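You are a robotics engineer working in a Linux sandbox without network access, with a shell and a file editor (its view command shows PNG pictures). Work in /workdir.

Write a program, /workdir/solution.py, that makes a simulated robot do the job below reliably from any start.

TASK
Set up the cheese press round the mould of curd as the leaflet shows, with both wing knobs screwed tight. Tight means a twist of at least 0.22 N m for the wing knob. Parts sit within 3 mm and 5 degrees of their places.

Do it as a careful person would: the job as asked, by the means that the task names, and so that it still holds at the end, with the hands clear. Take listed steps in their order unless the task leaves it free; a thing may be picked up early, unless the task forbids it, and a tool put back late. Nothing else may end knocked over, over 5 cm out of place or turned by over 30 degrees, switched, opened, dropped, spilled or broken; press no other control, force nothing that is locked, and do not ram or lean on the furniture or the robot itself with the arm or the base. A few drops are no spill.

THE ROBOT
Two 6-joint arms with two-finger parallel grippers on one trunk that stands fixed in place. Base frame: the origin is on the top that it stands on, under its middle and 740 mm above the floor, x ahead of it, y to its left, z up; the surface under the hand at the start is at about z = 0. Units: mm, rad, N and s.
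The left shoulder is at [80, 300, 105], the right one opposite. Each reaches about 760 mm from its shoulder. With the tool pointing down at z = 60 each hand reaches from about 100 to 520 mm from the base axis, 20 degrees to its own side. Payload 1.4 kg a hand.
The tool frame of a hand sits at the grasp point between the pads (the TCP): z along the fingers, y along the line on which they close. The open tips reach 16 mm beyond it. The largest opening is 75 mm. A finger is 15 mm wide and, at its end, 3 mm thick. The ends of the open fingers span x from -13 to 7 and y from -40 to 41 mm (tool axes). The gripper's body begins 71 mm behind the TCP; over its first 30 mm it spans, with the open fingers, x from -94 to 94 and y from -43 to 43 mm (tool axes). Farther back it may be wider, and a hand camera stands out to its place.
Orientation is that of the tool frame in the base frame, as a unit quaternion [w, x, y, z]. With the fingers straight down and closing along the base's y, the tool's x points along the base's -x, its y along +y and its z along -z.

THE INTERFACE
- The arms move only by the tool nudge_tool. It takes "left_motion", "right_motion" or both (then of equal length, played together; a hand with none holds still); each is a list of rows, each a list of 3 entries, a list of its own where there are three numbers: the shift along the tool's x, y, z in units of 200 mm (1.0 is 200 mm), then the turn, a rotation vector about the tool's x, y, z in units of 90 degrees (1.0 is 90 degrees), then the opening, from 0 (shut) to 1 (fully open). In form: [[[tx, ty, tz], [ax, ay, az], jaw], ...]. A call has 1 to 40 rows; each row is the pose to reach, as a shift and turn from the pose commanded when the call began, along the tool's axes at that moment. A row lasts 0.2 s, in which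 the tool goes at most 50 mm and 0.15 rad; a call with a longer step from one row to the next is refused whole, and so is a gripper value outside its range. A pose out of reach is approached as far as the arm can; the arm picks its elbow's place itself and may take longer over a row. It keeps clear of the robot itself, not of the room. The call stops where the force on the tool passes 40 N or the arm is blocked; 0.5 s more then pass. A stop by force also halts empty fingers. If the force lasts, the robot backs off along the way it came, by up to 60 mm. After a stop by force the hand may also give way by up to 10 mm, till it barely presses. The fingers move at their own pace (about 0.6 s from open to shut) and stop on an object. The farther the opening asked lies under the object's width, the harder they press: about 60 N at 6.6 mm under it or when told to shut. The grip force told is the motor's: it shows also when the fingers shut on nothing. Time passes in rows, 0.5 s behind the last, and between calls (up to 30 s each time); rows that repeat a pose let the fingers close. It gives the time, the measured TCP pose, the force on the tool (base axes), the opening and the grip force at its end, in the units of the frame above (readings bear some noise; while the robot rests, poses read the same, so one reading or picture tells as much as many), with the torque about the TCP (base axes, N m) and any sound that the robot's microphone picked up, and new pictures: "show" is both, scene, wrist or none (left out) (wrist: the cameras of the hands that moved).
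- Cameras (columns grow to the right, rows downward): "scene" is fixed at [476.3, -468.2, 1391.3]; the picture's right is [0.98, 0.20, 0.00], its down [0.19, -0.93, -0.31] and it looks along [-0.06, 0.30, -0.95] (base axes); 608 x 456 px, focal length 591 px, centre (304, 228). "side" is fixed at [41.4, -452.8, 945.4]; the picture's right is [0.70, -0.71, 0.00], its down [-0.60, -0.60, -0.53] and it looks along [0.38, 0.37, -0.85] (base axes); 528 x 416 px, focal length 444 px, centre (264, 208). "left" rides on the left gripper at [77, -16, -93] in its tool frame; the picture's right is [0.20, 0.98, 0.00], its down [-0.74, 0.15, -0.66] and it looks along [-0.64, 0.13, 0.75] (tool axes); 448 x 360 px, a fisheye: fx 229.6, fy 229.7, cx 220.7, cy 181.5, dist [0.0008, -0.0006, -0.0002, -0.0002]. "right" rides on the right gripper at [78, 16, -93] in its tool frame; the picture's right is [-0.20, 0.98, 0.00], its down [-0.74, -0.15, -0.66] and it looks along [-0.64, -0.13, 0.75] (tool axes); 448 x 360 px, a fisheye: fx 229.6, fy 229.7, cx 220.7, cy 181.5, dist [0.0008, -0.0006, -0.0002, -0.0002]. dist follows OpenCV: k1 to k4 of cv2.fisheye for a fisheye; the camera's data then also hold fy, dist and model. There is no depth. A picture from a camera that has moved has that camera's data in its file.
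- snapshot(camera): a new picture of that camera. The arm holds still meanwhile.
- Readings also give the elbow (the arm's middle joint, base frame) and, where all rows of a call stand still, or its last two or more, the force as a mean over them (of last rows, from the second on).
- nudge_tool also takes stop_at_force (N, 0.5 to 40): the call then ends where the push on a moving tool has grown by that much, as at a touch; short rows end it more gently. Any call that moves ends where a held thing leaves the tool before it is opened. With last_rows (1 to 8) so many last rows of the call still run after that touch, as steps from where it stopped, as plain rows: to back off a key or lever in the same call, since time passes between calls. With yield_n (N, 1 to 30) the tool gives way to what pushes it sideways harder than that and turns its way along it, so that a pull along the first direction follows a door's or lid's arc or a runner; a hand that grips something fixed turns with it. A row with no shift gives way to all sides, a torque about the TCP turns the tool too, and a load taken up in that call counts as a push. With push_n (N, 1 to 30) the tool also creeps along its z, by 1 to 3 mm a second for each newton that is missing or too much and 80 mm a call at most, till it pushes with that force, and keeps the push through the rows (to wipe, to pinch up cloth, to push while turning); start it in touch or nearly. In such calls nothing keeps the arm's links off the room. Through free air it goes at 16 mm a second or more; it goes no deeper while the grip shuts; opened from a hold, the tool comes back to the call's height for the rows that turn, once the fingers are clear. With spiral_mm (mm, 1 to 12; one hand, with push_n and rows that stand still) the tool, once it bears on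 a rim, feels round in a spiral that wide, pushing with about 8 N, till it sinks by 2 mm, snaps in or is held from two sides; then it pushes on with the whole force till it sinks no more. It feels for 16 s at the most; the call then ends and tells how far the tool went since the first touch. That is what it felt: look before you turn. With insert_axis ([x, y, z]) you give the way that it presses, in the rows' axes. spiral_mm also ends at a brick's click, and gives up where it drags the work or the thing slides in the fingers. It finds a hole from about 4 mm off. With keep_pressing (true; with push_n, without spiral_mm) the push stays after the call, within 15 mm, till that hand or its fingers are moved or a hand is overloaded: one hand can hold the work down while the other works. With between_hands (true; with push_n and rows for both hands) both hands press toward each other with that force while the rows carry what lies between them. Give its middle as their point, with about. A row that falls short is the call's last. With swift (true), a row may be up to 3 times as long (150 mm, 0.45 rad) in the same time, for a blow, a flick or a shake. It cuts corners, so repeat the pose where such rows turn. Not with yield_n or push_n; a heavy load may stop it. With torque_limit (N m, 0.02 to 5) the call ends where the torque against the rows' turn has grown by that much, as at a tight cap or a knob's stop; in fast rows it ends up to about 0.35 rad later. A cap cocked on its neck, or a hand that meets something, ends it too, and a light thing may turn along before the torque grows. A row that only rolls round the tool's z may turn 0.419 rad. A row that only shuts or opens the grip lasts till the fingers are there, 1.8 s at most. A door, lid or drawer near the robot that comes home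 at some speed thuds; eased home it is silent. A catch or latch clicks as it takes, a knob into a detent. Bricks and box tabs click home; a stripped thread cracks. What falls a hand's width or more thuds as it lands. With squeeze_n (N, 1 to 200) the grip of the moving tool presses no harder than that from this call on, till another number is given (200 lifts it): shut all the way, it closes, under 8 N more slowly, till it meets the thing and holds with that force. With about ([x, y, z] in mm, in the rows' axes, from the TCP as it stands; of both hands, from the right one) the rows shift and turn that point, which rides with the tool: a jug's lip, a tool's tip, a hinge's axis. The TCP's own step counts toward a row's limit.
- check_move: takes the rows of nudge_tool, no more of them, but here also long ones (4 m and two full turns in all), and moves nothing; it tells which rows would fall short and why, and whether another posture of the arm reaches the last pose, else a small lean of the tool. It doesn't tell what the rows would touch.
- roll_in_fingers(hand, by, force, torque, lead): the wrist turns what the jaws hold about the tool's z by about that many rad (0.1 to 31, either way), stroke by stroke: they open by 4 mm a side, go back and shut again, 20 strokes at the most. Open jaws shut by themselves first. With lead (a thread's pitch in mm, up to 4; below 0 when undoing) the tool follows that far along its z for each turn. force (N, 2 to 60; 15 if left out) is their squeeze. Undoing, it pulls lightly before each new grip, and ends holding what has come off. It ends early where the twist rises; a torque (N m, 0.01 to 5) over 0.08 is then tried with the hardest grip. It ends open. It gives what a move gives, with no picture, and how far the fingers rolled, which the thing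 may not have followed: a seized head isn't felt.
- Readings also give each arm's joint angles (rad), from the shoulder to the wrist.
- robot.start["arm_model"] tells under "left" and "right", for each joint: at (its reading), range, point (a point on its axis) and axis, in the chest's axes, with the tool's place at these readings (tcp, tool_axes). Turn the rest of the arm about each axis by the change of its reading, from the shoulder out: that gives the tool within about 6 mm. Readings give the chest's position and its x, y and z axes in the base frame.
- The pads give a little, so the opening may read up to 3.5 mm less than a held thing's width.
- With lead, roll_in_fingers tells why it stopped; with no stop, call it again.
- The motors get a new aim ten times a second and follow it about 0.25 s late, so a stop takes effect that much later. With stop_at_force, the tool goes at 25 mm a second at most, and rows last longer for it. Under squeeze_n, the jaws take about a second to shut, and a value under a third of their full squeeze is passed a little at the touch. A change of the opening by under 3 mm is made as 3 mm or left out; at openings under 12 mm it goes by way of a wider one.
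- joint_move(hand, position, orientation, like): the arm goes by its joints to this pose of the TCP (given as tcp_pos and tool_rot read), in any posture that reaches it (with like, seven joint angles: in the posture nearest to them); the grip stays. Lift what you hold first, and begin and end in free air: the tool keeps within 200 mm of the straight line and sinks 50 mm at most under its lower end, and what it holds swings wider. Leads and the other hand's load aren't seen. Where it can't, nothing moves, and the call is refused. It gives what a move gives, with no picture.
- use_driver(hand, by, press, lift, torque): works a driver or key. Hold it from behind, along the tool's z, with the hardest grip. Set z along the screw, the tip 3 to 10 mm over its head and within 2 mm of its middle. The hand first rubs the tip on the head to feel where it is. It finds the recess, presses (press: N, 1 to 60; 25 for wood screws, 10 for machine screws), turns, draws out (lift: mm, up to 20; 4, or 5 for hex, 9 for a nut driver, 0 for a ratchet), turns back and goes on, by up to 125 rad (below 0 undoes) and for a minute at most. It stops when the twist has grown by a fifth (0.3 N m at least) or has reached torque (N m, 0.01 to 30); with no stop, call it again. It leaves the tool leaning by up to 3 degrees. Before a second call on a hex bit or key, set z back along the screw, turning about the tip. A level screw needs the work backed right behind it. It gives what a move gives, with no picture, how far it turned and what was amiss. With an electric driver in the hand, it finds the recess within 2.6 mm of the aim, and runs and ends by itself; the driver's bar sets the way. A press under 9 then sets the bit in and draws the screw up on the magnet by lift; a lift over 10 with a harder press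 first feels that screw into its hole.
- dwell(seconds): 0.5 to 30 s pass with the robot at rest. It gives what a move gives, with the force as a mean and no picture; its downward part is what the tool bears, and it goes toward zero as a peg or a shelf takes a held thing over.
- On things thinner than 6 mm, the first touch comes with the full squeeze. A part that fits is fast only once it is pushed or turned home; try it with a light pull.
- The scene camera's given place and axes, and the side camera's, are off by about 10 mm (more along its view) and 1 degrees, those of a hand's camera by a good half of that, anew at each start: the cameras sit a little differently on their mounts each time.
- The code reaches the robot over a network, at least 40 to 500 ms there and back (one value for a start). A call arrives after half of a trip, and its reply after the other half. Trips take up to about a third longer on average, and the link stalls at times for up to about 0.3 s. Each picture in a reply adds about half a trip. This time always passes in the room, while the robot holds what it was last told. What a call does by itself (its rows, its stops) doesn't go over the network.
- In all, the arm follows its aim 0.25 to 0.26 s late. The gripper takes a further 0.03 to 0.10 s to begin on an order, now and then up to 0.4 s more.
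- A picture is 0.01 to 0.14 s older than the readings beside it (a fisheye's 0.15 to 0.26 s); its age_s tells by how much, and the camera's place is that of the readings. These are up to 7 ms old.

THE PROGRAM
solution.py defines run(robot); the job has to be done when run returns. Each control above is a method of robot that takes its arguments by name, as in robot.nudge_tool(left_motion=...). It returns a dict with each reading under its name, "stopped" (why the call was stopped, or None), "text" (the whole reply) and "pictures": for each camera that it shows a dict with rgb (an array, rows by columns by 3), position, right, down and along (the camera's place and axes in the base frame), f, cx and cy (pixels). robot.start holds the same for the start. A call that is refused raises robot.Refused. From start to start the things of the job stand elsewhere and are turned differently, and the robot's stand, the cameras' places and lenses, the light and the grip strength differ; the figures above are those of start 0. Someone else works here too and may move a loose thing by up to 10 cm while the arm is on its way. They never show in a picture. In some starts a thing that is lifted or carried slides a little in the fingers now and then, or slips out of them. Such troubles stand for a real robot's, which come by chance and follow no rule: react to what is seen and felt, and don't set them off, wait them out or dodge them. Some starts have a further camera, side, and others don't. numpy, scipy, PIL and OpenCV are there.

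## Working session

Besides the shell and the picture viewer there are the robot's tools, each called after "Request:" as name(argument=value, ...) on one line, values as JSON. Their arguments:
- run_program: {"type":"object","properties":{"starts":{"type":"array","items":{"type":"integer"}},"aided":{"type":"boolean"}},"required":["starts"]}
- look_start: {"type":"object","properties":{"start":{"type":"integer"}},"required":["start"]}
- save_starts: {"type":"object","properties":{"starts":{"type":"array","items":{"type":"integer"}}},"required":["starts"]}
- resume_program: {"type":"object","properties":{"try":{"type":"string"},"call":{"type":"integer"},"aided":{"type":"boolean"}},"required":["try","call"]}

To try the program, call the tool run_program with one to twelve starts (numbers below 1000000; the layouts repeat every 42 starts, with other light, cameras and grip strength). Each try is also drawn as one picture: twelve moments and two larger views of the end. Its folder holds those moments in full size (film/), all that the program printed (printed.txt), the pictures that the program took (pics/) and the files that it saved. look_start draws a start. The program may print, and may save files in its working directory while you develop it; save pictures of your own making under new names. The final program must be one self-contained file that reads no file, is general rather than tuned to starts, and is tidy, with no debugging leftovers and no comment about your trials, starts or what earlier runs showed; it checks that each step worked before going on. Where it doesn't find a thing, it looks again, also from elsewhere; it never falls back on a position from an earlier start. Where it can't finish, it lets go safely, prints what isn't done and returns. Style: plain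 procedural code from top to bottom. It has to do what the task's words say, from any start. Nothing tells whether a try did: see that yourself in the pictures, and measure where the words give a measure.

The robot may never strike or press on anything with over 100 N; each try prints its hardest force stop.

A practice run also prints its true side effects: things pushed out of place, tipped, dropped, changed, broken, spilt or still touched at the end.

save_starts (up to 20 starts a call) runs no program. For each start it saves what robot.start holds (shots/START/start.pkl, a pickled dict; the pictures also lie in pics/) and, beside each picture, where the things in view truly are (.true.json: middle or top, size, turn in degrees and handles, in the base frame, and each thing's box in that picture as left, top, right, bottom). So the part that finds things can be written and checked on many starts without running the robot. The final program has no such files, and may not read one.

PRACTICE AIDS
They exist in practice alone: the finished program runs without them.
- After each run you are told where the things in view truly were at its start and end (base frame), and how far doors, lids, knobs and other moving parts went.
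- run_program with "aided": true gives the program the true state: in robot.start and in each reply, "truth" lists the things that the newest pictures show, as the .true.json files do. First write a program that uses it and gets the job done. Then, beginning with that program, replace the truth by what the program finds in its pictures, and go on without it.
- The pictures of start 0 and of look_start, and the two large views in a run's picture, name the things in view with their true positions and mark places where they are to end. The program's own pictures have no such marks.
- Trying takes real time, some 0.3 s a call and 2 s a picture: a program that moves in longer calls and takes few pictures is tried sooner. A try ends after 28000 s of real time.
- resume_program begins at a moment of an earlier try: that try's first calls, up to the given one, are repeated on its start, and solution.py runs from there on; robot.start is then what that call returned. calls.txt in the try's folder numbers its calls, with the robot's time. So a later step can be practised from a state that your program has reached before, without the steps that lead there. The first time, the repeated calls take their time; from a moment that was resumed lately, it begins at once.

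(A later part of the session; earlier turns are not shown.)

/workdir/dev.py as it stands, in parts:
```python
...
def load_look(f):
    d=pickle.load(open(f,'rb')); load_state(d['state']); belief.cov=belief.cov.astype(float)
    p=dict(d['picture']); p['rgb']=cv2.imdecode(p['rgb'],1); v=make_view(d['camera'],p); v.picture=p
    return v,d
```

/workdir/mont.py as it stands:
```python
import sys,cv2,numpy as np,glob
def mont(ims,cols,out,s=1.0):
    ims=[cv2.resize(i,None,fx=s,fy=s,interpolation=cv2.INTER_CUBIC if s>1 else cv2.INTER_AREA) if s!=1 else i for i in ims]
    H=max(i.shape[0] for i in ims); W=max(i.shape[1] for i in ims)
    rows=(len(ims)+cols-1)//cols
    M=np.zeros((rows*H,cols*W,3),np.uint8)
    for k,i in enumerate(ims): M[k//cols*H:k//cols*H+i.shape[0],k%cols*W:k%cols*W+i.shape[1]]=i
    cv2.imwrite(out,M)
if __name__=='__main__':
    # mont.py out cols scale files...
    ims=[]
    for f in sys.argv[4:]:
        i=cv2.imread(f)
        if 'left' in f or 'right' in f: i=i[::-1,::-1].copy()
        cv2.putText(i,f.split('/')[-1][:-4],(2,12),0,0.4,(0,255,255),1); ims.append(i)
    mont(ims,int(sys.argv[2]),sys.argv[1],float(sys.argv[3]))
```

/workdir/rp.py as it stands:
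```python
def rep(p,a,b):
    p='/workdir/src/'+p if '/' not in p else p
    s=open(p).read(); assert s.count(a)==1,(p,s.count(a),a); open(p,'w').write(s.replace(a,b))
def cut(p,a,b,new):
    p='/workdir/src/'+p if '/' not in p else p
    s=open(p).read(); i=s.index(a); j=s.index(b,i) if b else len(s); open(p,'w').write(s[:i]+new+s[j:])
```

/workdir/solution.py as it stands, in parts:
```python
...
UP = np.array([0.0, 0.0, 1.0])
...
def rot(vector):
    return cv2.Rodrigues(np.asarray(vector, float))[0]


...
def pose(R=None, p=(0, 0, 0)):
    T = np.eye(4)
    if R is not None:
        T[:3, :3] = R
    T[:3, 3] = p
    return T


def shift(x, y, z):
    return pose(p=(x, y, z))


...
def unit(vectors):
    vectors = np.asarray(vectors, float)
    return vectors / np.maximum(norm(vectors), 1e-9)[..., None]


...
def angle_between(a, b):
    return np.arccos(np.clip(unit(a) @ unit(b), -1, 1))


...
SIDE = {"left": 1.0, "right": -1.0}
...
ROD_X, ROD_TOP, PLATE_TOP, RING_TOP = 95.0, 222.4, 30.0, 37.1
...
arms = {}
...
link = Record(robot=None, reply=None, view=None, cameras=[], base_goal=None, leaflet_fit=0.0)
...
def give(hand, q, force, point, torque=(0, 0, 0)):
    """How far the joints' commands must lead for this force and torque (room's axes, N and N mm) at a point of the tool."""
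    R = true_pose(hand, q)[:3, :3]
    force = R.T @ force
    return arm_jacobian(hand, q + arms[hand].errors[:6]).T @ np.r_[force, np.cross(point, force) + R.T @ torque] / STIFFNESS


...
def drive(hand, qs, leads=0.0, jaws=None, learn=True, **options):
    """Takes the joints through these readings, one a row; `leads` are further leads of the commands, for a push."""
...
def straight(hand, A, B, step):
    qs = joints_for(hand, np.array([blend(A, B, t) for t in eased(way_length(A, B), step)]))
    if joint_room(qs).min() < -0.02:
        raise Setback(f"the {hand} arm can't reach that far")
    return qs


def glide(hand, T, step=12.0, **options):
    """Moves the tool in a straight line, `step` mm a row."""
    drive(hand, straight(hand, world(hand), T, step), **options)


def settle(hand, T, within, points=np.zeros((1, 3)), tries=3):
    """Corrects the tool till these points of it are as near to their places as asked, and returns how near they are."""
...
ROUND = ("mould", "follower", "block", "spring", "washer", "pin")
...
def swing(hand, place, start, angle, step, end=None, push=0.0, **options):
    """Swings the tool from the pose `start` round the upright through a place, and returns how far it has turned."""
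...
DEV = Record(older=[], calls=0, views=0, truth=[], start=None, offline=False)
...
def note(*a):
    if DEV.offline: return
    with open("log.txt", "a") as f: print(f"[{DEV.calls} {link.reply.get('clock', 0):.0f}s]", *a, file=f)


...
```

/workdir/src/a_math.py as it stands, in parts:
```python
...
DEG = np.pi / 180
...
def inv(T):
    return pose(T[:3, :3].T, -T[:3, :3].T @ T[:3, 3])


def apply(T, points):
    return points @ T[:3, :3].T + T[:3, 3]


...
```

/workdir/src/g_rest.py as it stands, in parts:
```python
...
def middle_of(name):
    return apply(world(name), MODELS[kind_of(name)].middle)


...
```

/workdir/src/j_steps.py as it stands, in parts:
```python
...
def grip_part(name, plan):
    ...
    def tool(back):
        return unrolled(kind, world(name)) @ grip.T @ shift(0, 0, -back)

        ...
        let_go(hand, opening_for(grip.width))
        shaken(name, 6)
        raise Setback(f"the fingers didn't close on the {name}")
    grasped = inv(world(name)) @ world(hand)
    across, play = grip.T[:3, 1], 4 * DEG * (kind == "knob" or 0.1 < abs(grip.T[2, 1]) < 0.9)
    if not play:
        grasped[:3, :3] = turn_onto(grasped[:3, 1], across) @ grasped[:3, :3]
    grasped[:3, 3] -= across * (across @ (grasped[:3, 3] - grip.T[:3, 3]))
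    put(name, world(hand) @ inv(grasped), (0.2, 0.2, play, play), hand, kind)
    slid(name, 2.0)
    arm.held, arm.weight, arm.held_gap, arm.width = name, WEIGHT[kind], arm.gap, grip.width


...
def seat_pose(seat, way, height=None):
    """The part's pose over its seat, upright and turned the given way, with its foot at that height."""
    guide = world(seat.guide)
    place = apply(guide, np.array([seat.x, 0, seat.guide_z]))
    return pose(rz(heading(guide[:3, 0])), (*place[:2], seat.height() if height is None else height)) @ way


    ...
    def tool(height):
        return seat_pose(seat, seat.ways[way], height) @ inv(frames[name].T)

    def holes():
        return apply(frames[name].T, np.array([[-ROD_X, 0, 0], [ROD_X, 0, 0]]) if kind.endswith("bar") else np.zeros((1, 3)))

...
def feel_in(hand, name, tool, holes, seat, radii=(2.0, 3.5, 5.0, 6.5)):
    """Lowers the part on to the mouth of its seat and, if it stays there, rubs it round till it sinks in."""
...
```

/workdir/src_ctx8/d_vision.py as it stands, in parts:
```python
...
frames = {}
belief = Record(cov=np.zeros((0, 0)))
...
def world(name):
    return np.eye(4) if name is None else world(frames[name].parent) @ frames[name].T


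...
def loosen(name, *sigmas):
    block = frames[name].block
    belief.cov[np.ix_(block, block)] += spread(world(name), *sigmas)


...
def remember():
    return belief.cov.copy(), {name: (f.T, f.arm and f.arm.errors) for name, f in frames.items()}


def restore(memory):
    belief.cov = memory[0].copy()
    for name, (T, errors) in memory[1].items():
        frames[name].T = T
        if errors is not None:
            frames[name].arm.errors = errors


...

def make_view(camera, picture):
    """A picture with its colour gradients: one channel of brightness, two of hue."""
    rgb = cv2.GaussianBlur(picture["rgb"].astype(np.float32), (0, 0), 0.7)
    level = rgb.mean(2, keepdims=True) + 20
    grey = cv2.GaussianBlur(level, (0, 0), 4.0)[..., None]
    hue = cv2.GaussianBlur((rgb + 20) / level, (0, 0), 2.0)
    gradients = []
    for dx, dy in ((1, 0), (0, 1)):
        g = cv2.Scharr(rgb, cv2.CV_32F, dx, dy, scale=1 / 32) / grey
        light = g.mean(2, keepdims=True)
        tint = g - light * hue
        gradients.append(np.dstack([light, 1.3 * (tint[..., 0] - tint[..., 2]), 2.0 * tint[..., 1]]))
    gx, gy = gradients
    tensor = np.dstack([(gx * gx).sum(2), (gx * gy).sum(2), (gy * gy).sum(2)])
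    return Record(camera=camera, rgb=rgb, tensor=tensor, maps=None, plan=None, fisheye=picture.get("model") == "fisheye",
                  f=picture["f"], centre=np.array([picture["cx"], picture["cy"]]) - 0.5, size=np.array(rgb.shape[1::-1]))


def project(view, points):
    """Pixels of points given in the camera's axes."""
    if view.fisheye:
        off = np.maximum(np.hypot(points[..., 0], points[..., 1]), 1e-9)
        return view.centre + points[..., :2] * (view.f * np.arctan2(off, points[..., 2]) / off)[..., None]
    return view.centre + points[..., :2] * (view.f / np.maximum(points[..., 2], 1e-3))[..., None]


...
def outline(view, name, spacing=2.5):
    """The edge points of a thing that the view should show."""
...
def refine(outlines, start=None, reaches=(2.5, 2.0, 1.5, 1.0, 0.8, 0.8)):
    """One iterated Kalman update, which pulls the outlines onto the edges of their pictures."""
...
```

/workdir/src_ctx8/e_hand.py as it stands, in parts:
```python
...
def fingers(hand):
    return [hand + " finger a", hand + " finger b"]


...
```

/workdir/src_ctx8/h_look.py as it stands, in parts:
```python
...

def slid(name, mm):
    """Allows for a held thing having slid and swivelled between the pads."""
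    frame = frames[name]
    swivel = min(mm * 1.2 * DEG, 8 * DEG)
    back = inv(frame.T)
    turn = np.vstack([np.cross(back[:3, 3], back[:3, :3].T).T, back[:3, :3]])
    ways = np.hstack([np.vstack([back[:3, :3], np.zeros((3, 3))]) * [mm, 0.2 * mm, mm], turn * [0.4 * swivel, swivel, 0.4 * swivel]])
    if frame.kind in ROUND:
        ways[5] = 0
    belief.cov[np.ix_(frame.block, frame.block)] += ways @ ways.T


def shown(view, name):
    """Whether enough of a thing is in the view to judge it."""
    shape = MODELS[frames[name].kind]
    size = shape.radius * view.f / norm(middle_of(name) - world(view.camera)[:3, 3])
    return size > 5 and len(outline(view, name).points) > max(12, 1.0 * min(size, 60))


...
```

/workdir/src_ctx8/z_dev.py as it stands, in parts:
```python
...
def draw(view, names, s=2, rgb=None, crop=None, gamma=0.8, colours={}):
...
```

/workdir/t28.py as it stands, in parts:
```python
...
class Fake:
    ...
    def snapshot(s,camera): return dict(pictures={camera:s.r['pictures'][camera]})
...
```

```bash
cd /workdir && cat show.py; cat t44.py; ls runs/045_start12/dbg | tr '\n' ' '
```

```text
from dev import *
# show.py run ids [scale] [cols] [raw]
run=glob.glob(f'runs/{sys.argv[1]}*')[0]; ids=[]
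for a in sys.argv[2].split(','): ids+=list(range(int(a.split('-')[0]),int(a.split('-')[-1])+1))
sc=float(sys.argv[3]) if len(sys.argv)>3 else 1.3; cols=int(sys.argv[4]) if len(sys.argv)>4 else 3; ims=[]
for i in ids:
    f=glob.glob(f'{run}/dbg/{i:03d}_*.pkl')
    if not f: continue
    v,d=load_look(f[0]); names=[n for n,fr in frames.items() if fr.kind and fr.kind!='palm'] if len(sys.argv)<6 else []
    im=draw(v,names,sc,v.picture['rgb'],colours={n:(0,0,255) for n,a in d['found'].items() if a<SEEN}); cv2.putText(im,os.path.basename(f[0])[:-4],(3,14),0,.5,(0,255,255)); ims.append(im)
mont(ims,cols,'v/a.png')
from dev import *
import re
for run in sys.argv[1:]:
  for f in sorted(glob.glob(f'runs/{run}/dbg/*.pkl')):
    try: d=pickle.load(open(f,'rb'))
    except Exception as e: continue
    held=[(h,a.held) for h,a in d['state']['arms'].items() if a.held and 'knob' in a.held]
    if not held: continue
    v,d=load_look(f); h,n=held[0]; T=world(n)
    ts=[t for t in d['truth'] if 'knob' in t['name']]
    if not ts: continue
    t=min(ts,key=lambda t:norm(np.array(t['centre'])-middle_of(n)))
    line=f"{run} {os.path.basename(f)[:5]} c{d['state']['calls']} {h[0]} tool {angle_between(world(h)[:3,2],-UP)/DEG:.0f} true tilt {t['tilt']} yaw {wrap(t['yaw'],180):.0f} h {t['foot_top_z'][1]-t['foot_top_z'][0]:.0f} | mine {angle_between(T[:3,2],UP)/DEG:.1f} {wrap(heading(T[:3,0])/DEG,180):.1f} roll {T[2,0]/DEG:.1f} a {d['found'].get(n,0):.2f}"
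    belief.cov[frames[n].block[3:],frames[n].block[3:]]+=(5*DEG)**2; belief.cov[frames[n].block[:3],frames[n].block[:3]]+=1
    a=match(v,[n]); T=world(n)
    print(line,f"| loose {angle_between(T[:3,2],UP)/DEG:.1f} {wrap(heading(T[:3,0])/DEG,180):.1f} roll {T[2,0]/DEG:.1f} a {a:.2f} sd",(np.sqrt(np.diag(belief.cov)[frames[n].block])[3:]/DEG).round(1))
109_left.pkl 110_left.pkl 111_left.pkl 112_left.pkl 113_right.pkl 114_right.pkl 115_right.pkl 116_right.pkl 117_left.pkl 118_right.pkl 119_left.pkl 120_right.pkl 121_left.pkl 122_right.pkl 123_left.pkl 124_right.pkl 125_left.pkl 126_right.pkl 127_left.pkl 128_right.pkl 129_left.pkl 130_right.pkl 131_left.pkl 132_right.pkl 133_left.pkl 134_right.pkl 135_left.pkl 136_right.pkl 137_left.pkl 138_right.pkl 139_left.pkl 140_right.pkl 141_left.pkl 142_right.pkl 143_scene.pkl 144_side.pkl 145_scene.pkl 146_side.pkl 147_scene.pkl 148_side.pkl 149_scene.pkl 150_side.pkl 151_scene.pkl 152_side.pkl 153_scene.pkl 154_side.pkl 155_scene.pkl 156_side.pkl 
```

```bash
cd /workdir && ./py t44.py 045_start12 | cut -c13-150 | head -26; cat > zoom.py <<'EOF'
from dev import *
# zoom.py run ids name [radius] [cols]: crops round a thing, raw over drawn
run=glob.glob(f'runs/{sys.argv[1]}*')[0]; ids=[]
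for a in sys.argv[2].split(','): ids+=list(range(int(a.split('-')[0]),int(a.split('-')[-1])+1))
name=sys.argv[3]; r=int(sys.argv[4]) if len(sys.argv)>4 else 60; cols=int(sys.argv[5]) if len(sys.argv)>5 else 4; ims=[]
for i in ids:
    f=glob.glob(f'{run}/dbg/{i:03d}_*.pkl')
    if not f: continue
    v,d=load_look(f[0]); names=[n for n,fr in frames.items() if fr.kind and fr.kind!='palm']
    c=project(v,apply(inv(world(v.camera)),middle_of(name))); s=180/r
    a=draw(v,[],s,v.picture['rgb'],(c,r),0.6); b=draw(v,names,s,v.picture['rgb'],(c,r),0.6,colours={name:(0,0,255)})
    cv2.putText(a,os.path.basename(f[0])[:-4],(3,14),0,.5,(0,255,255)); ims.append(np.vstack([a,b]))
mont(ims,cols,'v/a.png')
EOF
./py zoom.py 045_start12 119,120,123,124 "knob 1" 55
```

```text
111_l c420 l tool 30 true tilt 90 yaw 80 h 19 | mine 87.9 80.2 roll 0.4 a 0.63 | loose 88.0 79.8 roll 0.6 a 0.63 sd [0.6 1.  0.5]
112_l c422 l tool 32 true tilt 92 yaw 0 h 20 | mine 89.8 -0.3 roll 0.1 a 0.54 | loose 89.8 -0.7 roll 0.2 a 0.55 sd [0.6 1.  0.5]
115_r c439 r tool 1 true tilt 90 yaw 0 h 28 | mine 90.1 1.0 roll 10.6 a 0.57 | loose 90.2 0.6 roll 11.0 a 0.57 sd [0.8 0.7 1. ]
116_r c441 r tool 90 true tilt 0 yaw -53 h 24 | mine 0.7 -52.5 roll 0.4 a 0.55 | loose 1.1 -51.7 roll 0.9 a 0.53 sd [0.9 0.8 1.1]
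117_l c444 r tool 91 true tilt 1 yaw -53 h 25 | mine 0.3 -53.6 roll -0.3 a 0.24 | loose 10.2 -56.1 roll -9.8 a 0.33 sd [2.6 1.8 2.5]
118_r c445 r tool 91 true tilt 1 yaw -53 h 25 | mine 0.3 -53.1 roll 0.0 a 0.52 | loose 0.8 -53.0 roll 0.2 a 0.51 sd [0.9 0.8 1.2]
119_l c449 r tool 91 true tilt 1 yaw -53 h 24 | mine 0.3 -53.0 roll 0.3 a 0.20 | loose 11.2 -57.2 roll -1.5 a 0.39 sd [2.1 1.5 1.2]
120_r c450 r tool 91 true tilt 1 yaw -53 h 24 | mine 0.2 -52.9 roll 0.2 a 0.52 | loose 0.7 -53.9 roll -0.6 a 0.52 sd [1.  0.8 1.2]
121_l c464 r tool 89 true tilt 0 yaw -54 h 25 | mine 2.9 -53.7 roll 0.9 a 0.43 | loose 3.0 -60.8 roll 2.3 a 0.57 sd [1.8 1.2 1.3]
122_r c465 r tool 89 true tilt 0 yaw -54 h 24 | mine 4.3 -53.3 roll 0.9 a 0.42 | loose 4.4 -54.1 roll 0.4 a 0.45 sd [0.8 0.8 1.1]
123_l c469 r tool 94 true tilt 4 yaw -54 h 26 | mine 0.0 -53.5 roll -0.0 a 0.40 | loose 4.1 -60.6 roll 3.7 a 0.54 sd [1.6 1.4 1.1]
124_r c470 r tool 94 true tilt 4 yaw -54 h 26 | mine 0.3 -53.2 roll 0.2 a 0.45 | loose 0.9 -54.4 roll -0.5 a 0.45 sd [0.8 0.8 1. ]
125_l c485 r tool 94 true tilt 4 yaw -55 h 25 | mine 0.6 -53.3 roll -0.0 a 0.42 | loose 2.3 -60.4 roll 1.4 a 0.46 sd [2.1 1.2 1.3]
126_r c486 r tool 94 true tilt 4 yaw -55 h 26 | mine 1.0 -53.3 roll 0.5 a 0.42 | loose 1.0 -55.1 roll -0.1 a 0.45 sd [0.9 0.8 1. ]
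127_l c490 r tool 95 true tilt 4 yaw -55 h 26 | mine 0.2 -53.2 roll 0.1 a 0.41 | loose 1.5 -61.4 roll 0.5 a 0.50 sd [2.2 1.4 1.4]
128_r c491 r tool 95 true tilt 4 yaw -55 h 26 | mine 0.7 -52.9 roll 0.3 a 0.38 | loose 2.8 -56.6 roll -2.1 a 0.42 sd [0.8 0.7 0.9]
129_l c493 r tool 95 true tilt 5 yaw -55 h 27 | mine 0.2 -53.3 roll 0.1 a 0.43 | loose 2.2 -58.5 roll 1.2 a 0.47 sd [1.8 1.3 1.6]
130_r c494 r tool 96 true tilt 5 yaw -55 h 26 | mine 0.5 -53.6 roll -0.3 a 0.40 | loose 3.1 -56.3 roll -2.1 a 0.44 sd [0.8 0.7 1. ]
131_l c509 r tool 95 true tilt 3 yaw -55 h 25 | mine 0.6 -53.9 roll 0.4 a 0.47 | loose 2.3 -60.7 roll 2.3 a 0.55 sd [2.  1.1 1.3]
132_r c510 r tool 95 true tilt 3 yaw -55 h 25 | mine 0.7 -53.9 roll 0.6 a 0.43 | loose 0.3 -55.4 roll -0.3 a 0.47 sd [0.7 0.7 0.9]
133_l c514 r tool 95 true tilt 3 yaw -54 h 26 | mine 0.3 -53.2 roll 0.1 a 0.47 | loose 1.7 -59.8 roll 1.7 a 0.51 sd [1.8 1.1 1.2]
134_r c515 r tool 95 true tilt 3 yaw -54 h 26 | mine 0.5 -53.1 roll 0.1 a 0.40 | loose 1.1 -54.3 roll -0.5 a 0.40 sd [0.9 0.8 1. ]
135_l c519 r tool 95 true tilt 3 yaw -54 h 26 | mine 0.2 -53.5 roll 0.2 a 0.49 | loose 1.9 -60.0 roll 1.9 a 0.55 sd [1.9 1.  1.2]
136_r c520 r tool 95 true tilt 3 yaw -54 h 26 | mine 0.2 -53.5 roll 0.1 a 0.42 | loose 1.1 -52.9 roll 0.9 a 0.45 sd [0.9 0.8 1. ]
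137_l c531 r tool 95 true tilt 4 yaw -55 h 25 | mine 1.4 -54.5 roll 1.1 a 0.47 | loose 2.8 -59.2 roll 2.6 a 0.56 sd [1.8 1.1 1.2]
138_r c532 r tool 95 true tilt 4 yaw -55 h 26 | mine 0.9 -54.6 roll 0.9 a 0.45 | loose 1.0 -55.4 roll 0.2 a 0.49 sd [0.7 0.7 0.9]
```

View /workdir/v/a.png

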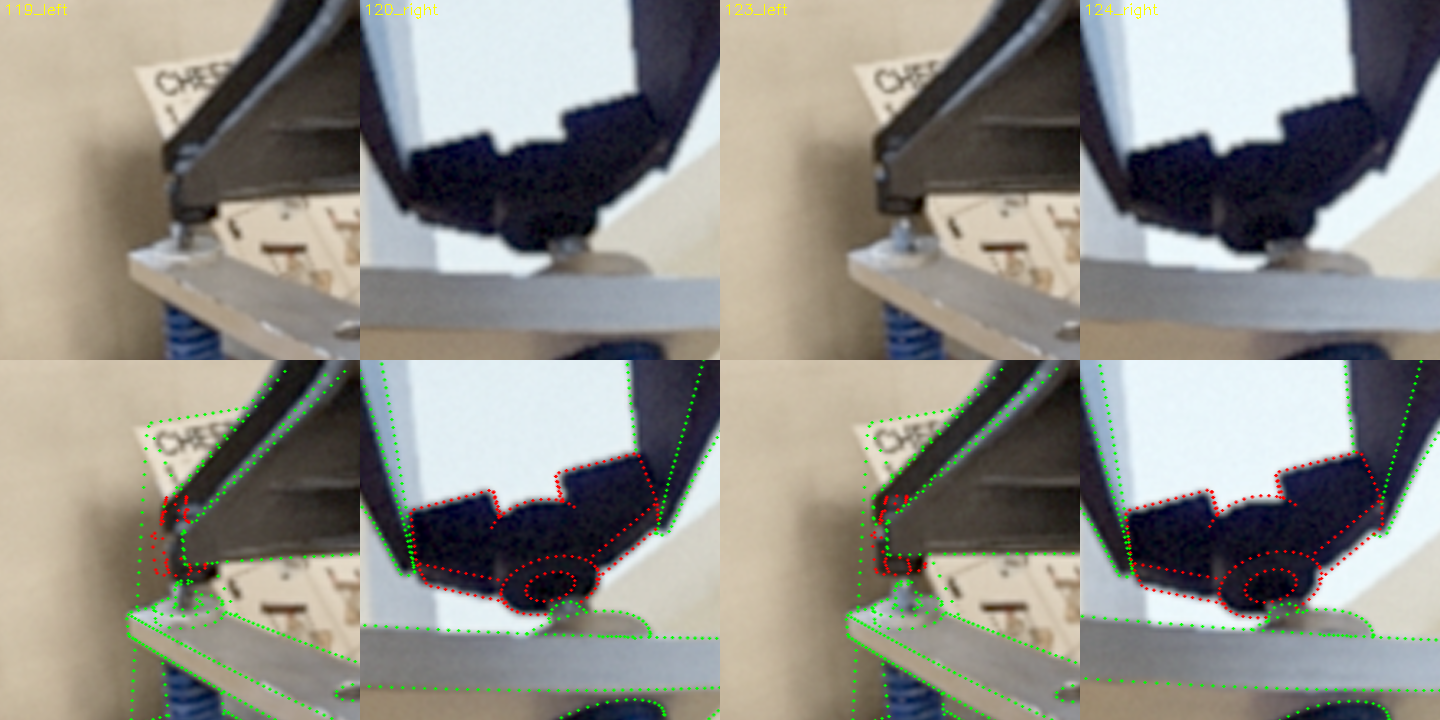

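```bash
cd /workdir && for f in $(grep -l "thread started" runs/*/log.txt | grep -v 045); do echo "== $f"; grep -E -B5 "thread started" $f | grep -E "sunk|thread started|plan knob" | cut -d' ' -f1,3- | tr -s ' ' | cut -c1-90 | head -12; grep -E "plan knob" $f | cut -d' ' -f3-11 | tr '\n' ';'; echo; done 2>&1 | head -150
```

```text
== runs/038_start19/log.txt
[350 sunk [[0.7, -0.6, -1.3]] [2.5, -0.1, 2.3]
[351 sunk [[-0.8, -0.8, -4.0]] [1.3, -2.1, -0.2]
[352 thread started by -40
plan knob 1 left cost 2.57 tilt 60 [;
== runs/038_start3/log.txt
[431 sunk [[-0.1, -1.5, -1.4]] [0.6, 0.2, 1.4]
[432 sunk [[-1.1, -1.3, -0.7]] [1.6, -0.6, 2.1]
[433 sunk [[0.6, -0.6, -3.5]] [3.4, -2.6, 1.3]
[434 thread started by -40
plan knob 1 right cost 9.07 tilt 120 [;plan knob 1 left cost 2.28 tilt 90 [;
== runs/041_start19/log.txt
[558 sunk [[0.7, -0.8, 0.3]] [-1.6, 1.0, 3.3]
[559 sunk [[-0.6, 1.0, -1.6]] [1.1, -0.8, 0.8]
[562 thread started by -35 rose 10.0 [-0.1, -2.5, -1.6]
[573 sunk [[1.8, -0.3, 0.8]] [1.5, 1.0, 2.0]
[574 sunk [[-0.5, 1.4, -2.0]] [-0.1, 0.6, 2.1]
[577 thread started by -32 rose 10.7 [-0.5, -0.8, -1.6]
[588 sunk [[0.9, 0.1, 0.4]] [-1.5, 0.5, 2.6]
[589 sunk [[0.3, 1.8, -2.3]] [2.3, -0.3, 0.6]
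[592 thread started by -33 rose 0.3 [-3.2, -5.6, -5.4]
plan knob 2 right cost 7.19 tilt 90 [;plan knob 2 left cost 2.57 tilt 80 [;
== runs/044_start12/log.txt
[460 sunk [[-0.3, 2.0, 3.6]] [0.3, 0.0, 2.3]
[461 sunk [[-1.5, 1.6, 3.9]] [2.4, 1.0, 2.4]
[462 sunk [[-1.6, 0.9, 4.9]] [3.5, 3.9, 3.1]
[465 thread started by -27 rose 3.1 [0.3, -0.6, -2.3]
plan knob 1 left cost 16.88 tilt 75 [;plan knob 1 right cost 2.19 tilt 90 [;plan knob 1 left cost inf tilt 0 [-0.;plan knob 1 left cost inf tilt 0 [-0.;plan knob 1 left cost inf tilt 0 [-0.;plan knob 1 left cost inf tilt 0 [-0.;plan knob 1 left cost inf tilt 0 [-0.;plan knob 1 left cost inf tilt 0 [-0.;
```

```bash
cd /workdir && sed -n 140,311p src/d_vision.py
```

```text
    return Record(view=view, name=name, points=points[keep], directions=directions[keep], weights=weights[keep])


def linearise(edges):
    """Pixels and normals of an outline, and how its pixels move with each unknown of the filter."""
    view, T = edges.view, world(edges.name)
    back = inv(world(view.camera))
    points = apply(T, edges.points)
    local = apply(back, points)
    pixels = project(view, local)
    slope = np.stack([(project(view, local + 0.01 * axis) - pixels) / 0.01 for axis in back[:3, :3].T], -1)
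    tangent = np.einsum("nij,nj->ni", slope, edges.directions @ T[:3, :3].T)
    normals = unit(tangent)[:, ::-1] * [1, -1]
    jacobian = np.zeros((len(points), 2, len(belief.cov)))
    carriers, viewers = chain(edges.name), chain(view.camera)
    for name in set(carriers) ^ set(viewers):
        frame, F = frames[name], world(name)
        if len(frame.block):
            along = slope @ F[:3, :3]
            twist = np.concatenate([along, np.cross(apply(inv(F), points)[:, None], along)], -1)
            jacobian[:, :, frame.block] = (1 if name in carriers else -1) * (twist if frame.arm is None else twist @ frame.arm.gain)
    facing = np.minimum(1, 1.5 * norm(tangent) / norm(slope.reshape(-1, 6)) * np.sqrt(2))
    return pixels, normals, jacobian, edges.weights * facing


def edge_strength(tensor, nx, ny):
    """Contrast across the normal (nx, ny), lessened where the picture's edge runs another way."""
    across = np.maximum(tensor[..., 0] * nx * nx + 2 * tensor[..., 1] * nx * ny + tensor[..., 2] * ny * ny, 0)
    return np.sqrt(across) * (across / (tensor[..., 0] + tensor[..., 2] + 1e-5)) ** 2


def trust(strength):
    return strength ** 2 / (strength ** 2 + 0.06 ** 2)


def nearest_edges(view, pixels, normals, reach):
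    """For each pixel the offset along its normal to the likeliest edge of the picture, and the trust in that edge."""
    offsets = np.arange(-np.ceil(2.5 * reach) - 1, np.ceil(2.5 * reach) + 1.1, 0.5)
    at = (pixels[:, None] + offsets[:, None] * normals[:, None]).astype(np.float32)
    s = edge_strength(cv2.remap(view.tensor, at[..., 0], at[..., 1], cv2.INTER_CUBIC), normals[:, :1], normals[:, 1:])
    before, mid, after = s[:, :-4], s[:, 2:-2], s[:, 4:]
    peak = (mid >= s[:, 1:-3]) & (mid > s[:, 3:-1])
    where = offsets[2:-2] + np.clip(0.5 * (before - after) / np.minimum(before - 2 * mid + after, -1e-9), -0.5, 0.5)
    best = (peak * trust(mid) * mid ** 0.5 * np.exp(-0.5 * (where / reach) ** 2)).argmax(1)
    rows = np.arange(len(pixels))
    return where[rows, best], (peak * trust(mid))[rows, best]


def agreement(edges):
    """The share of an outline that lies on edges of the picture."""
    if len(edges.points) < 6:
        return 0.0
    pixels, normals, _, weights = linearise(edges)
    offset, found = nearest_edges(edges.view, pixels, normals, 1.0)
    return float(weights @ (found * np.exp(-0.5 * (offset / 0.9) ** 2)) / weights.sum())


def refine(outlines, start=None, reaches=(2.5, 2.0, 1.5, 1.0, 0.8, 0.8)):
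    """One iterated Kalman update, which pulls the outlines onto the edges of their pictures."""
    outlines = [edges for edges in outlines if len(edges.points) >= 6]
    if not outlines:
        return
    n = len(belief.cov)
    total = np.zeros(n) if start is None else start.copy()
    nudge_frames(total)
    for reach in reaches:
        information, pull = np.zeros((n, n)), np.zeros(n)
        for edges in outlines:
            pixels, normals, jacobian, weights = linearise(edges)
            offset, found = nearest_edges(edges.view, pixels, normals, reach)
            used = np.flatnonzero(jacobian.any((0, 1)))
            rows = np.einsum("ni,nij->nj", normals, jacobian[:, :, used])
            weights = weights * found / (1 + (offset / reach) ** 2) ** 2
            weights *= 1 / (0.6 ** 2 * (1 + weights.sum() / 60))
            information[np.ix_(used, used)] += (rows.T * weights) @ rows
            pull[used] += (rows.T * weights) @ (offset + rows @ total[used])
        cov = np.linalg.solve(np.eye(n) + belief.cov @ information, belief.cov)
        step = cov @ pull - total
        nudge_frames(step)
        total += step
    belief.cov = (cov + cov.T) / 2


def edge_maps(view):
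    """Trust in an edge near each pixel, for eight directions, less what any place thereabouts would score."""
    if view.maps is None:
        maps = []
        for a in np.arange(8) * np.pi / 8:
            m = cv2.GaussianBlur(cv2.dilate(trust(edge_strength(view.tensor, np.cos(a), np.sin(a))).astype(np.float32), np.ones((2, 2))), (0, 0), 1.0)
            maps.append(m - 0.7 * cv2.blur(m, (25, 25)))
        view.maps = np.pad(np.array(maps), ((0, 0), (1, 1), (1, 1)))
    return view.maps


def map_values(view, pixels, normals):
    direction = np.round(np.arctan2(normals[..., 1], normals[..., 0]) * 8 / np.pi).astype(int) % 8
    x, y = (np.clip(pixels[..., k] + 2, 0, view.size[k] + 1).astype(int) for k in (0, 1))
    return edge_maps(view)[direction, y, x]


def map_scores(view, pixels, normals, weights):
    """Mean edge score of outlines given as pixels of shape (..., n, 2)."""
    return map_values(view, pixels, normals) @ weights / weights.sum()


def first_guesses(outlines, count=4):
    """Steps of the filter that bring the outlines of one view near its edges, from a search along the main uncertainties."""
    view = outlines[0].view
    pixels, normals, jacobian, weights = (np.concatenate(part) for part in zip(*map(linearise, outlines)))
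    used = np.flatnonzero(jacobian.any((0, 1)))
    if not len(used):
        return [None]
    pick = np.unique(np.linspace(0, len(pixels) - 1, 160).astype(int))
    pixels, normals, jacobian, weights = pixels[pick], normals[pick], jacobian[pick][:, :, used], weights[pick]
    values, vectors = np.linalg.eigh(belief.cov[np.ix_(used, used)])
    root = vectors * np.sqrt(np.maximum(values, 0))
    across = np.einsum("ni,nij->nj", normals, jacobian) @ root
    sizes, modes = np.linalg.svd(across / np.sqrt(len(pixels)), full_matrices=False)[1:]
    if sizes[0] < 0.8:
        return [None]
    sizes, modes = sizes[:6], modes[:6][sizes[:6] > 0.3]
    sizes = sizes[:len(modes)]
    motion = np.moveaxis(jacobian @ (root @ modes.T), -1, 0).reshape(len(modes), -1).astype(np.float32)

    def rate(z):
        moved = pixels.astype(np.float32) + (z.astype(np.float32) @ motion).reshape(len(z), -1, 2)
        return map_scores(view, moved, normals, weights) - 0.004 * (z ** 2).sum(1)

    step = 1.3
    while np.prod(2 * np.floor(3 * sizes[:3] / step) + 1) > 30000:
        step *= 1.1
    axes = [np.arange(-int(3 * s / step), int(3 * s / step) + 1) * step / s if k < 3 else [0.0] for k, s in enumerate(sizes)]
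    grid = np.stack(np.meshgrid(*axes, indexing="ij"), -1).reshape(-1, len(sizes))
    scores = np.concatenate([rate(part) for part in np.array_split(grid, len(grid) // 3000 + 1)])
    found, random = [], np.random.default_rng(0)
    for _ in range(3 * count):
        z = grid[scores.argmax()]
        scores[norm((grid - z) * sizes) < 2.2 * step] = -9
        for scale in (2.0, 1.5, 1.0, 0.7, 0.5):
            trials = z + np.vstack([0 * z, random.normal(size=(100, len(z))) * np.minimum(scale / sizes, 0.5 * scale)])
            rates = rate(trials)
            z = trials[rates.argmax()]
        found.append((rates.max(), z))
    found.sort(key=lambda item: -item[0])
    gain = belief.cov[:, used] @ (vectors / np.sqrt(np.maximum(values, 1e-14)) * (values > 1e-14)) @ modes.T
    kept = []
    for score, z in found:
        if score > 0.7 * found[0][0] - 0.02 and all(norm((z - other) * sizes) > 1.5 for other in kept):
            kept.append(z)
    return [gain @ z for z in kept[:count]]


def match(view, names, least=0.0):
    """Fits these things to a view and returns how well they agree with it; a fit worse than `least` is undone."""
    before, best = remember(), (least, None)
    outlines = [edges for edges in (outline(view, name) for name in names) if len(edges.points) >= 6]
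    if not outlines:
        return 0.0
    for guess in first_guesses(outlines):
        if guess is not None:
            nudge_frames(guess)
            outlines = [outline(view, edges.name) for edges in outlines]
            restore(before)
        refine(outlines, guess)
        score = np.average([agreement(edges) for edges in outlines], weights=[np.sqrt(len(e.points) + 1e-9) for e in outlines])
        if score > best[0]:
            best = score, remember()
        restore(before)
    if best[1] is None:
        return 0.0
    restore(best[1])
    return best[0]
```

```bash
cd /workdir && cp -r src src_ctx9 && cat > /tmp/e6.py <<'EOF'
from rp import *
rep('d_vision.py','''def agreement(edges):''','''def glare(view, pixels, normals):
    """The contrast across edges, from -1 to 1. Light spills over an edge, which is seen shifted toward its dark side."""
    at = (pixels[:, None] + normals[:, None] * [[-2], [2]]).astype(np.float32)
    behind, ahead = cv2.remap(view.rgb, at[..., 0], at[..., 1], cv2.INTER_LINEAR).mean(2).T + 10
    return (behind - ahead) / (behind + ahead)


def agreement(edges):''')
rep('d_vision.py','''            used = np.flatnonzero(jacobian.any((0, 1)))
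            rows = np.einsum("ni,nij->nj", normals, jacobian[:, :, used])
''','''            spill = glare(edges.view, pixels + offset[:, None] * normals, normals)
            offset = offset - SPILL * spill
            used = np.flatnonzero(jacobian.any((0, 1)))
            rows = np.einsum("ni,nij->nj", normals, jacobian[:, :, used])
''')
rep('d_vision.py','''            information[np.ix_(used, used)] += (rows.T * weights) @ rows
            pull[used] += (rows.T * weights) @ (offset + rows @ total[used])
''','''            weighted = rows.T * weights - np.outer(rows.T @ (weights * spill), weights * spill) / (weights @ spill ** 2 + SPILL_DOUBT ** -2)
            edges.spill = SPILL + (weights * spill) @ offset / (weights @ spill ** 2 + SPILL_DOUBT ** -2), (weights @ spill ** 2) ** -0.5  #D
            information[np.ix_(used, used)] += weighted @ rows
            pull[used] += weighted @ (offset + rows @ total[used])
''')
rep('d_vision.py','''def make_view(camera, picture):''','''SPILL, SPILL_DOUBT = 0.0, 0.01


def make_view(camera, picture):''')
EOF
./py /tmp/e6.py; cat > t46.py <<'EOF'
import dev
from dev import *
import collections
# estimate the glare shift for each kind, with all poses loose
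dev.SPILL_DOUBT=3.0
res=collections.defaultdict(list)
for run in sys.argv[1:]:
  fs=sorted(glob.glob(f'runs/{run}/dbg/*.pkl'))
  for f in fs[::max(1,len(fs)//45)]:
    try: v,d=load_look(f)
    except Exception: continue
    if not v.fisheye: continue
    h=v.camera.split()[0]
    for n in [n for n,a in d['found'].items() if a>0.45]+fingers(h):
        if n not in frames or not frames[n].kind: continue
        e=outline(v,n)
        if len(e.points)<30: continue
        m=remember()
        if len(frames[n].block): loosen(n,2,2,1*DEG,1*DEG)
        refine([e],reaches=(1.5,1,1,.8))
        if e.spill[1]<0.6: res[run,frames[n].kind,'held' if frames[n].parent==h and 'finger' not in n else ''].append(e.spill[0])
        restore(m)
for k,r in sorted(res.items(),key=lambda kv:kv[0][1:]):
    if len(r)>2: print(k,len(r),np.round(np.percentile(r,[20,50,80]),2))
EOF
./py t46.py 045_start12 044_start3 041_start19 & ./py t46.py 044_start12 044_start16 038_start3; wait
```

```text
('045_start12', 'base', '') 6 [0.02 0.09 0.28]
('044_start3', 'base', '') 14 [-0.16  0.17  0.38]
('041_start19', 'base', '') 5 [-0.46 -0.3   0.25]
('045_start12', 'block', '') 5 [0.58 0.82 1.04]
('044_start3', 'block', '') 6 [0.13 0.18 0.57]
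('044_start3', 'board', '') 9 [0.05 0.31 0.66]
('045_start12', 'dish', '') 4 [0.45 0.54 0.81]
('044_start3', 'dish', '') 4 [0.28 0.68 1.36]
('045_start12', 'finger_a', '') 34 [0.14 0.24 0.26]
('044_start3', 'finger_a', '') 25 [-0.04  0.04  0.1 ]
('041_start19', 'finger_a', '') 45 [0.15 0.19 0.21]
('045_start12', 'finger_b', '') 34 [0.12 0.18 0.62]
('044_start3', 'finger_b', '') 25 [-0.01  0.1   0.18]
('041_start19', 'finger_b', '') 45 [0.08 0.11 0.12]
('044_start3', 'follower', '') 5 [0.3  0.48 0.75]
('045_start12', 'knob', '') 14 [0.06 0.39 0.54]
('044_start3', 'knob', '') 4 [0.21 0.4  0.52]
('041_start19', 'knob', '') 31 [-0.16 -0.1   0.08]
('045_start12', 'knob', 'held') 7 [0.23 0.41 0.48]
('041_start19', 'knob', 'held') 7 [0.23 0.24 0.55]
('045_start12', 'metal_bar', '') 29 [0.53 0.6  0.67]
('044_start3', 'metal_bar', '') 5 [0.   0.02 0.19]
('041_start19', 'metal_bar', '') 37 [0.03 0.14 0.17]
('045_start12', 'mould', '') 6 [0.52 0.74 1.02]
('044_start3', 'mould', '') 10 [0.25 0.38 0.67]
('044_start3', 'pin', '') 4 [0.51 0.64 0.78]
('041_start19', 'pin', '') 4 [-0.25 -0.01  0.25]
('041_start19', 'rest', '') 3 [0.08 0.11 0.19]
('045_start12', 'spring', '') 13 [-0.1   0.1   0.18]
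('044_start3', 'spring', '') 10 [0.32 0.58 0.65]
('041_start19', 'spring', '') 33 [0.3  0.37 0.45]
('045_start12', 'washer', '') 13 [0.61 0.69 0.73]
('044_start3', 'washer', '') 9 [-0.09  0.01  0.41]
('041_start19', 'washer', '') 38 [-0.14 -0.03  0.14]
('045_start12', 'wooden_bar', '') 31 [0.29 0.48 0.85]
('044_start3', 'wooden_bar', '') 6 [0.03 0.18 0.26]
('041_start19', 'wooden_bar', '') 33 [0.04 0.08 0.14]
('044_start12', 'base', '') 19 [-0.15  0.04  0.39]
('044_start16', 'base', '') 22 [-0.16  0.09  0.27]
('038_start3', 'base', '') 31 [-0.17  0.17  0.42]
('044_start12', 'block', '') 4 [-0.19  0.21  0.49]
('044_start16', 'block', '') 10 [-0.08  0.21  0.57]
('038_start3', 'block', '') 11 [0.11 0.38 0.63]
('044_start12', 'board', '') 19 [0.03 0.14 0.45]
('044_start16', 'board', '') 12 [0.17 0.31 0.55]
('038_start3', 'board', '') 29 [0.02 0.37 0.57]
('044_start12', 'dish', '') 12 [0.21 0.41 0.69]
('044_start16', 'dish', '') 13 [-0.14  0.63  0.86]
('038_start3', 'dish', '') 14 [0.07 0.35 0.94]
('044_start12', 'finger_a', '') 36 [0.04 0.08 0.12]
('044_start16', 'finger_a', '') 33 [0.   0.07 0.15]
('038_start3', 'finger_a', '') 53 [0.02 0.07 0.2 ]
('044_start12', 'finger_b', '') 36 [-0.05  0.01  0.15]
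('044_start16', 'finger_b', '') 33 [-0.16 -0.03  0.22]
('038_start3', 'finger_b', '') 49 [0.   0.08 0.2 ]
('044_start12', 'follower', '') 4 [0.39 0.45 0.57]
('044_start16', 'follower', '') 6 [0.29 0.34 1.11]
('038_start3', 'follower', '') 8 [0.38 0.61 0.7 ]
('044_start12', 'knob', '') 22 [0.17 0.3  0.5 ]
('044_start16', 'knob', '') 7 [0.04 0.28 0.36]
('038_start3', 'knob', '') 14 [-0.01  0.16  0.45]
('044_start12', 'metal_bar', '') 10 [0.02 0.29 0.62]
('038_start3', 'metal_bar', '') 19 [0.31 0.64 0.69]
('044_start12', 'mould', '') 8 [0.29 0.39 0.85]
('044_start16', 'mould', '') 13 [-0.03  0.42  0.67]
('038_start3', 'mould', '') 12 [0.36 0.74 0.87]
('038_start3', 'mould', 'held') 3 [0.36 0.36 0.36]
('044_start12', 'pin', '') 13 [0.14 0.34 0.52]
('044_start16', 'pin', '') 6 [0.24 0.43 0.6 ]
('038_start3', 'pin', '') 16 [0.33 0.48 1.09]
('044_start12', 'rest', '') 6 [-0.3  -0.1   0.33]
('044_start16', 'rest', '') 3 [0.27 0.4  0.41]
('038_start3', 'rest', '') 8 [-0.34 -0.11  0.4 ]
('044_start12', 'spring', '') 16 [0.56 0.66 0.8 ]
('044_start16', 'spring', '') 11 [0.18 0.31 0.44]
('038_start3', 'spring', '') 23 [0.11 0.41 0.62]
('044_start16', 'spring', 'held') 3 [-0.04  0.37  0.37]
('038_start3', 'spring', 'held') 5 [0.07 0.13 0.2 ]
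('044_start12', 'washer', '') 14 [0.02 0.39 0.62]
('038_start3', 'washer', '') 11 [0.02 0.45 0.6 ]
('038_start3', 'washer', 'held') 5 [0.24 0.49 0.63]
('044_start12', 'wooden_bar', '') 13 [0.01 0.34 0.42]
('044_start16', 'wooden_bar', '') 6 [-0.01  0.04  0.1 ]
('038_start3', 'wooden_bar', '') 23 [-0.05  0.17  0.53]
```

```bash
cd /workdir && cat src/x_dev.py; cat > /tmp/e7.py <<'EOF'
from rp import *
rep('d_vision.py','SPILL, SPILL_DOUBT = 0.0, 0.01','SPILL, SPILL_DOUBT = 0.3, 0.3')
cut('h_look.py','def slid(name, mm):','def shown(','''def slid(name, mm):
    """Allows for a held thing having slid between the pads, mostly up or down, and swivelled."""
    frame = frames[name]
    swivel = min(mm * 1.2 * DEG, 8 * DEG)
    back = inv(frame.T)
    shifts = back[:3, :3] @ np.column_stack([np.diag([0.3, 0.2, 0.3]), world(frame.parent)[2, :3] * [1, 0, 1]]) * mm
    turn = np.vstack([np.cross(back[:3, 3], back[:3, :3].T).T, back[:3, :3]])
    ways = np.hstack([np.vstack([shifts, np.zeros((3, 4))]), turn * [0.4 * swivel, swivel, 0.4 * swivel]])
    if frame.kind in ROUND:
        ways[5] = 0
    belief.cov[np.ix_(frame.block, frame.block)] += ways @ ways.T


''')
rep('j_steps.py','''(0.2, 0.2, play, play), hand, kind)
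    slid(name, 2.0)''','''(0.8, 0.8, play, play), hand, kind)
    slid(name, 1.5)''')
EOF
./py /tmp/e7.py; cat > exp1.py <<'EOF'


def kt(tag):
    link.robot.snapshot(camera="scene")
    ts = [t for t in DEV.truth if "knob" in t["name"] and t["centre"][2] > 150]
    h = next(h for h in SIDE if arms[h].held); n = arms[h].held
    note("  T", tag, [(t["centre"], t["foot_top_z"], t["yaw"], t["tilt"]) for t in ts], "mine", (world(n)[:3, 3] - apply(world("base"), np.array([ROD_X, 0, ROD_TOP]))).round(1), round(angle_between(world(n)[:3, 2], UP) / DEG, 1), link.reply[h + "_contact_force"], link.reply.get("sound", ""))


def pull(hand, name, holes):
    drive(hand, [arms[hand].q], learn=False)
    height, qs = world(name)[2, 3], straight(hand, world(hand), shift(0, 0, 3) @ world(hand), 2)
    drive(hand, qs, np.linspace(0, 1, len(qs))[:, None] * give(hand, qs[0], 1.6 * UP, holes[0]), learn=False)
    rose = world(name)[2, 3] - height
    drive(hand, [arms[hand].q], learn=False)
    return rose


def catch_thread(hand, name, tool, holes, seat):
    place = seat_pose(seat, np.eye(4))[:3, 3]
    along = unit(world(hand)[:3, 2] * [1, 1, 0]); across = np.cross(UP, along)
    for ta, tc, turn, push in EXP:
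        def tool2(h):
            return shift(*place) @ pose(rot((along * ta + across * tc) * DEG)) @ shift(*-place) @ tool(h)
        note("EXP", ta, tc, turn, push)
        glide(hand, tool2(seat.entry() + 6), 5); settle(hand, tool2(seat.entry() + 6), 0.6, holes)
        feel_in(hand, name, tool2, holes, seat, (2.0,))
        kt("felt")
        start = world(hand)
        turned = swing(hand, place, start, -turn * DEG, 4 * DEG, push=push) if turn else 0
        kt("turned")
        rose = pull(hand, name, holes)
        note("  RESULT turned", round(turned / DEG), "rose", round(rose, 1))
        for back in (turn + 5, 15):
            if rose < 7:
                swing(hand, place, world(hand), back * DEG, 4 * DEG, push=-1.0)
                rose = pull(hand, name, holes)
                note("  back", back, "rose", round(rose, 1))
        if rose < 7:
            raise SystemExit
    raise SystemExit
EXP = [(0, 0, 25, 2.5), (0, 0, 0, 2.5), (0, 0, 8, 2.5), (0, 3, 25, 2.5), (0, -3, 25, 2.5), (3, 0, 25, 2.5), (-3, 0, 25, 2.5), (0, 6, 25, 2.5), (0, -6, 25, 2.5), (6, 0, 25, 2.5), (0, 0, 25, 0.8)]
_run = run
def run(robot):
    try: _run(robot)
    except SystemExit: pass
EOF
./build.py dev; cat exp1.py >> solution.py
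```

```text
def knob_truth():
    return " ".join(f"{KIND[t['name']][0]}{t['centre'][0]:.0f},{t['centre'][1]:.0f},{t['foot_top_z'][0]:.0f}/{t['yaw']:.0f}" for t in DEV.truth if KIND[t["name"]] in ("base",) or (KIND[t["name"]] == "knob" and t["centre"][2] > 100))
dev 2819 lines
```

Request:
resume_program(try="044_start12", call=408, aided=true)

```text
start 12: the program ran to its end; ended at 778 s after 79 calls; force stops 0; side effects: cp knob is still touched; picture: runs/046_start12/film.png
truly, at the start (base frame, mm): cheese press base middle [486.0, 205.0, 112.0], turned -2.0 degrees; whey dish middle [220.0, 426.0, 11.0], turned 129.0 degrees; curd mould middle [230.0, -63.0, 36.0], turned 139.0 degrees; follower disc middle [427.0, -197.0, 23.0], turned -91.0 degrees; pusher block middle [318.0, -194.0, 13.0], turned -5.0 degrees; wooden pressing bar middle [204.0, 165.0, 24.0], turned -69.0 degrees; gauge pin middle [504.0, 356.0, 53.0], turned -86.0 degrees; press spring middle [289.0, 576.0, 19.0], turned -178.0 degrees; press spring middle [341.0, 405.0, 19.0], turned 13.0 degrees; metal cross bar middle [296.0, 150.0, 19.0], turned -77.0 degrees; nylon washer middle [439.0, 502.0, 23.0], turned -86.0 degrees; nylon washer middle [442.0, 453.0, 23.0], turned -86.0 degrees; wing knob middle [240.0, -226.0, 10.0], turned -21.0 degrees; wing knob middle [498.0, 54.0, 10.0], turned -100.0 degrees; peg board middle [471.0, 429.0, 18.0], turned -86.0 degrees; bar rest middle [264.0, 142.0, 7.0], turned -77.0 degrees
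truly, at the end (base frame, mm): cheese press base middle [472.0, 185.0, 112.0], turned -20.0 degrees; whey dish middle [475.0, 191.0, 41.0], turned 159.0 degrees; curd mould middle [471.0, 185.0, 70.0], turned -159.0 degrees; follower disc middle [471.0, 185.0, 101.0], turned -7.0 degrees; pusher block middle [472.0, 186.0, 128.0], turned 94.0 degrees; wooden pressing bar middle [471.0, 186.0, 150.0], turned -20.0 degrees; gauge pin middle [504.0, 356.0, 53.0], turned -86.0 degrees; press spring middle [383.0, 218.0, 179.0], turned 132.0 degrees; press spring middle [561.0, 153.0, 179.0], turned 36.0 degrees; metal cross bar middle [472.0, 185.0, 203.0], turned -20.0 degrees; nylon washer middle [383.0, 218.0, 210.0], turned -130.0 degrees; nylon washer middle [560.0, 153.0, 210.0], turned -75.0 degrees; wing knob middle [240.0, -226.0, 10.0], turned -21.0 degrees; wing knob middle [562.0, 153.0, 237.0], turned 150.0 degrees; peg board middle [471.0, 429.0, 18.0], turned -86.0 degrees; bar rest middle [265.0, 142.0, 7.0], turned -77.0 degrees
resumed /workdir/runs/044_start12/ck/408.pkl 0.017757220109076297
```

```bash
cd /workdir; W=200 ./lg 046_start12 | head -120
```

```text
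[408 plan knob 1 left cost 11.08 tilt 60 [ 0. 9.4 24.61] [[ 0. 1. 0. ]
 170. -111.6 9.17]]
[419 closed knob 1 47 [-1.03 -0.65 -1.1 ]
[429 plan knob 1 right cost 2.19 tilt 90 [ -0. -11.95 15.11] None
[438 closed knob 1 47.5 [-0.52 1.07 0.41]
[440 place knob 1 cost 0.57 drop 0
[442 look 116 right 3 {'knob 1': 0.39}
[446 look 118 right 5 {'knob 1': 0.36}
[447 lined up 1.5 [[0.3, -0.4, 6.8]]
[447 belief - truth [ 3. -4. -0.]
[447 EXP 0 0 25 2.5
[455 sunk [[0.2, 1.1, -0.6]] [0.3, -0.6, 1.8]
[456 sunk [[0.1, -0.4, -3.2]] [-1.1, -1.7, 2.9]
[457 T felt [([558, 152, 232], [220, 244], 144, 0)] mine [ 0.1 -0.4 -2.9] 0.6 [-1.1, -1.7, 2.9] 
[459 T turned [([558, 152, 232], [220, 244], 119, 0)] mine [ 0.2 -0.5 -4.2] 1 [-1.2, -3.2, 1.5] 
[462 RESULT turned -25 rose 2
[466 back 30 rose 12.1
[466 EXP 0 0 0 2.5
[474 sunk [[1.3, -0.4, -2.3]] [-2.5, -1.3, 1.1]
[475 T felt [([558, 151, 232], [220, 244], 144, 0)] mine [ 1.3 -0.4 -2. ] 0.7 [-2.5, -1.3, 1.1] 
[476 T turned [([558, 151, 232], [220, 244], 144, 0)] mine [ 1.3 -0.4 -2. ] 0.7 [-2.5, -1.3, 1.1] 
[479 RESULT turned 0 rose 2.3
[483 back 5 rose 1.9
[487 back 15 rose 2.2
```

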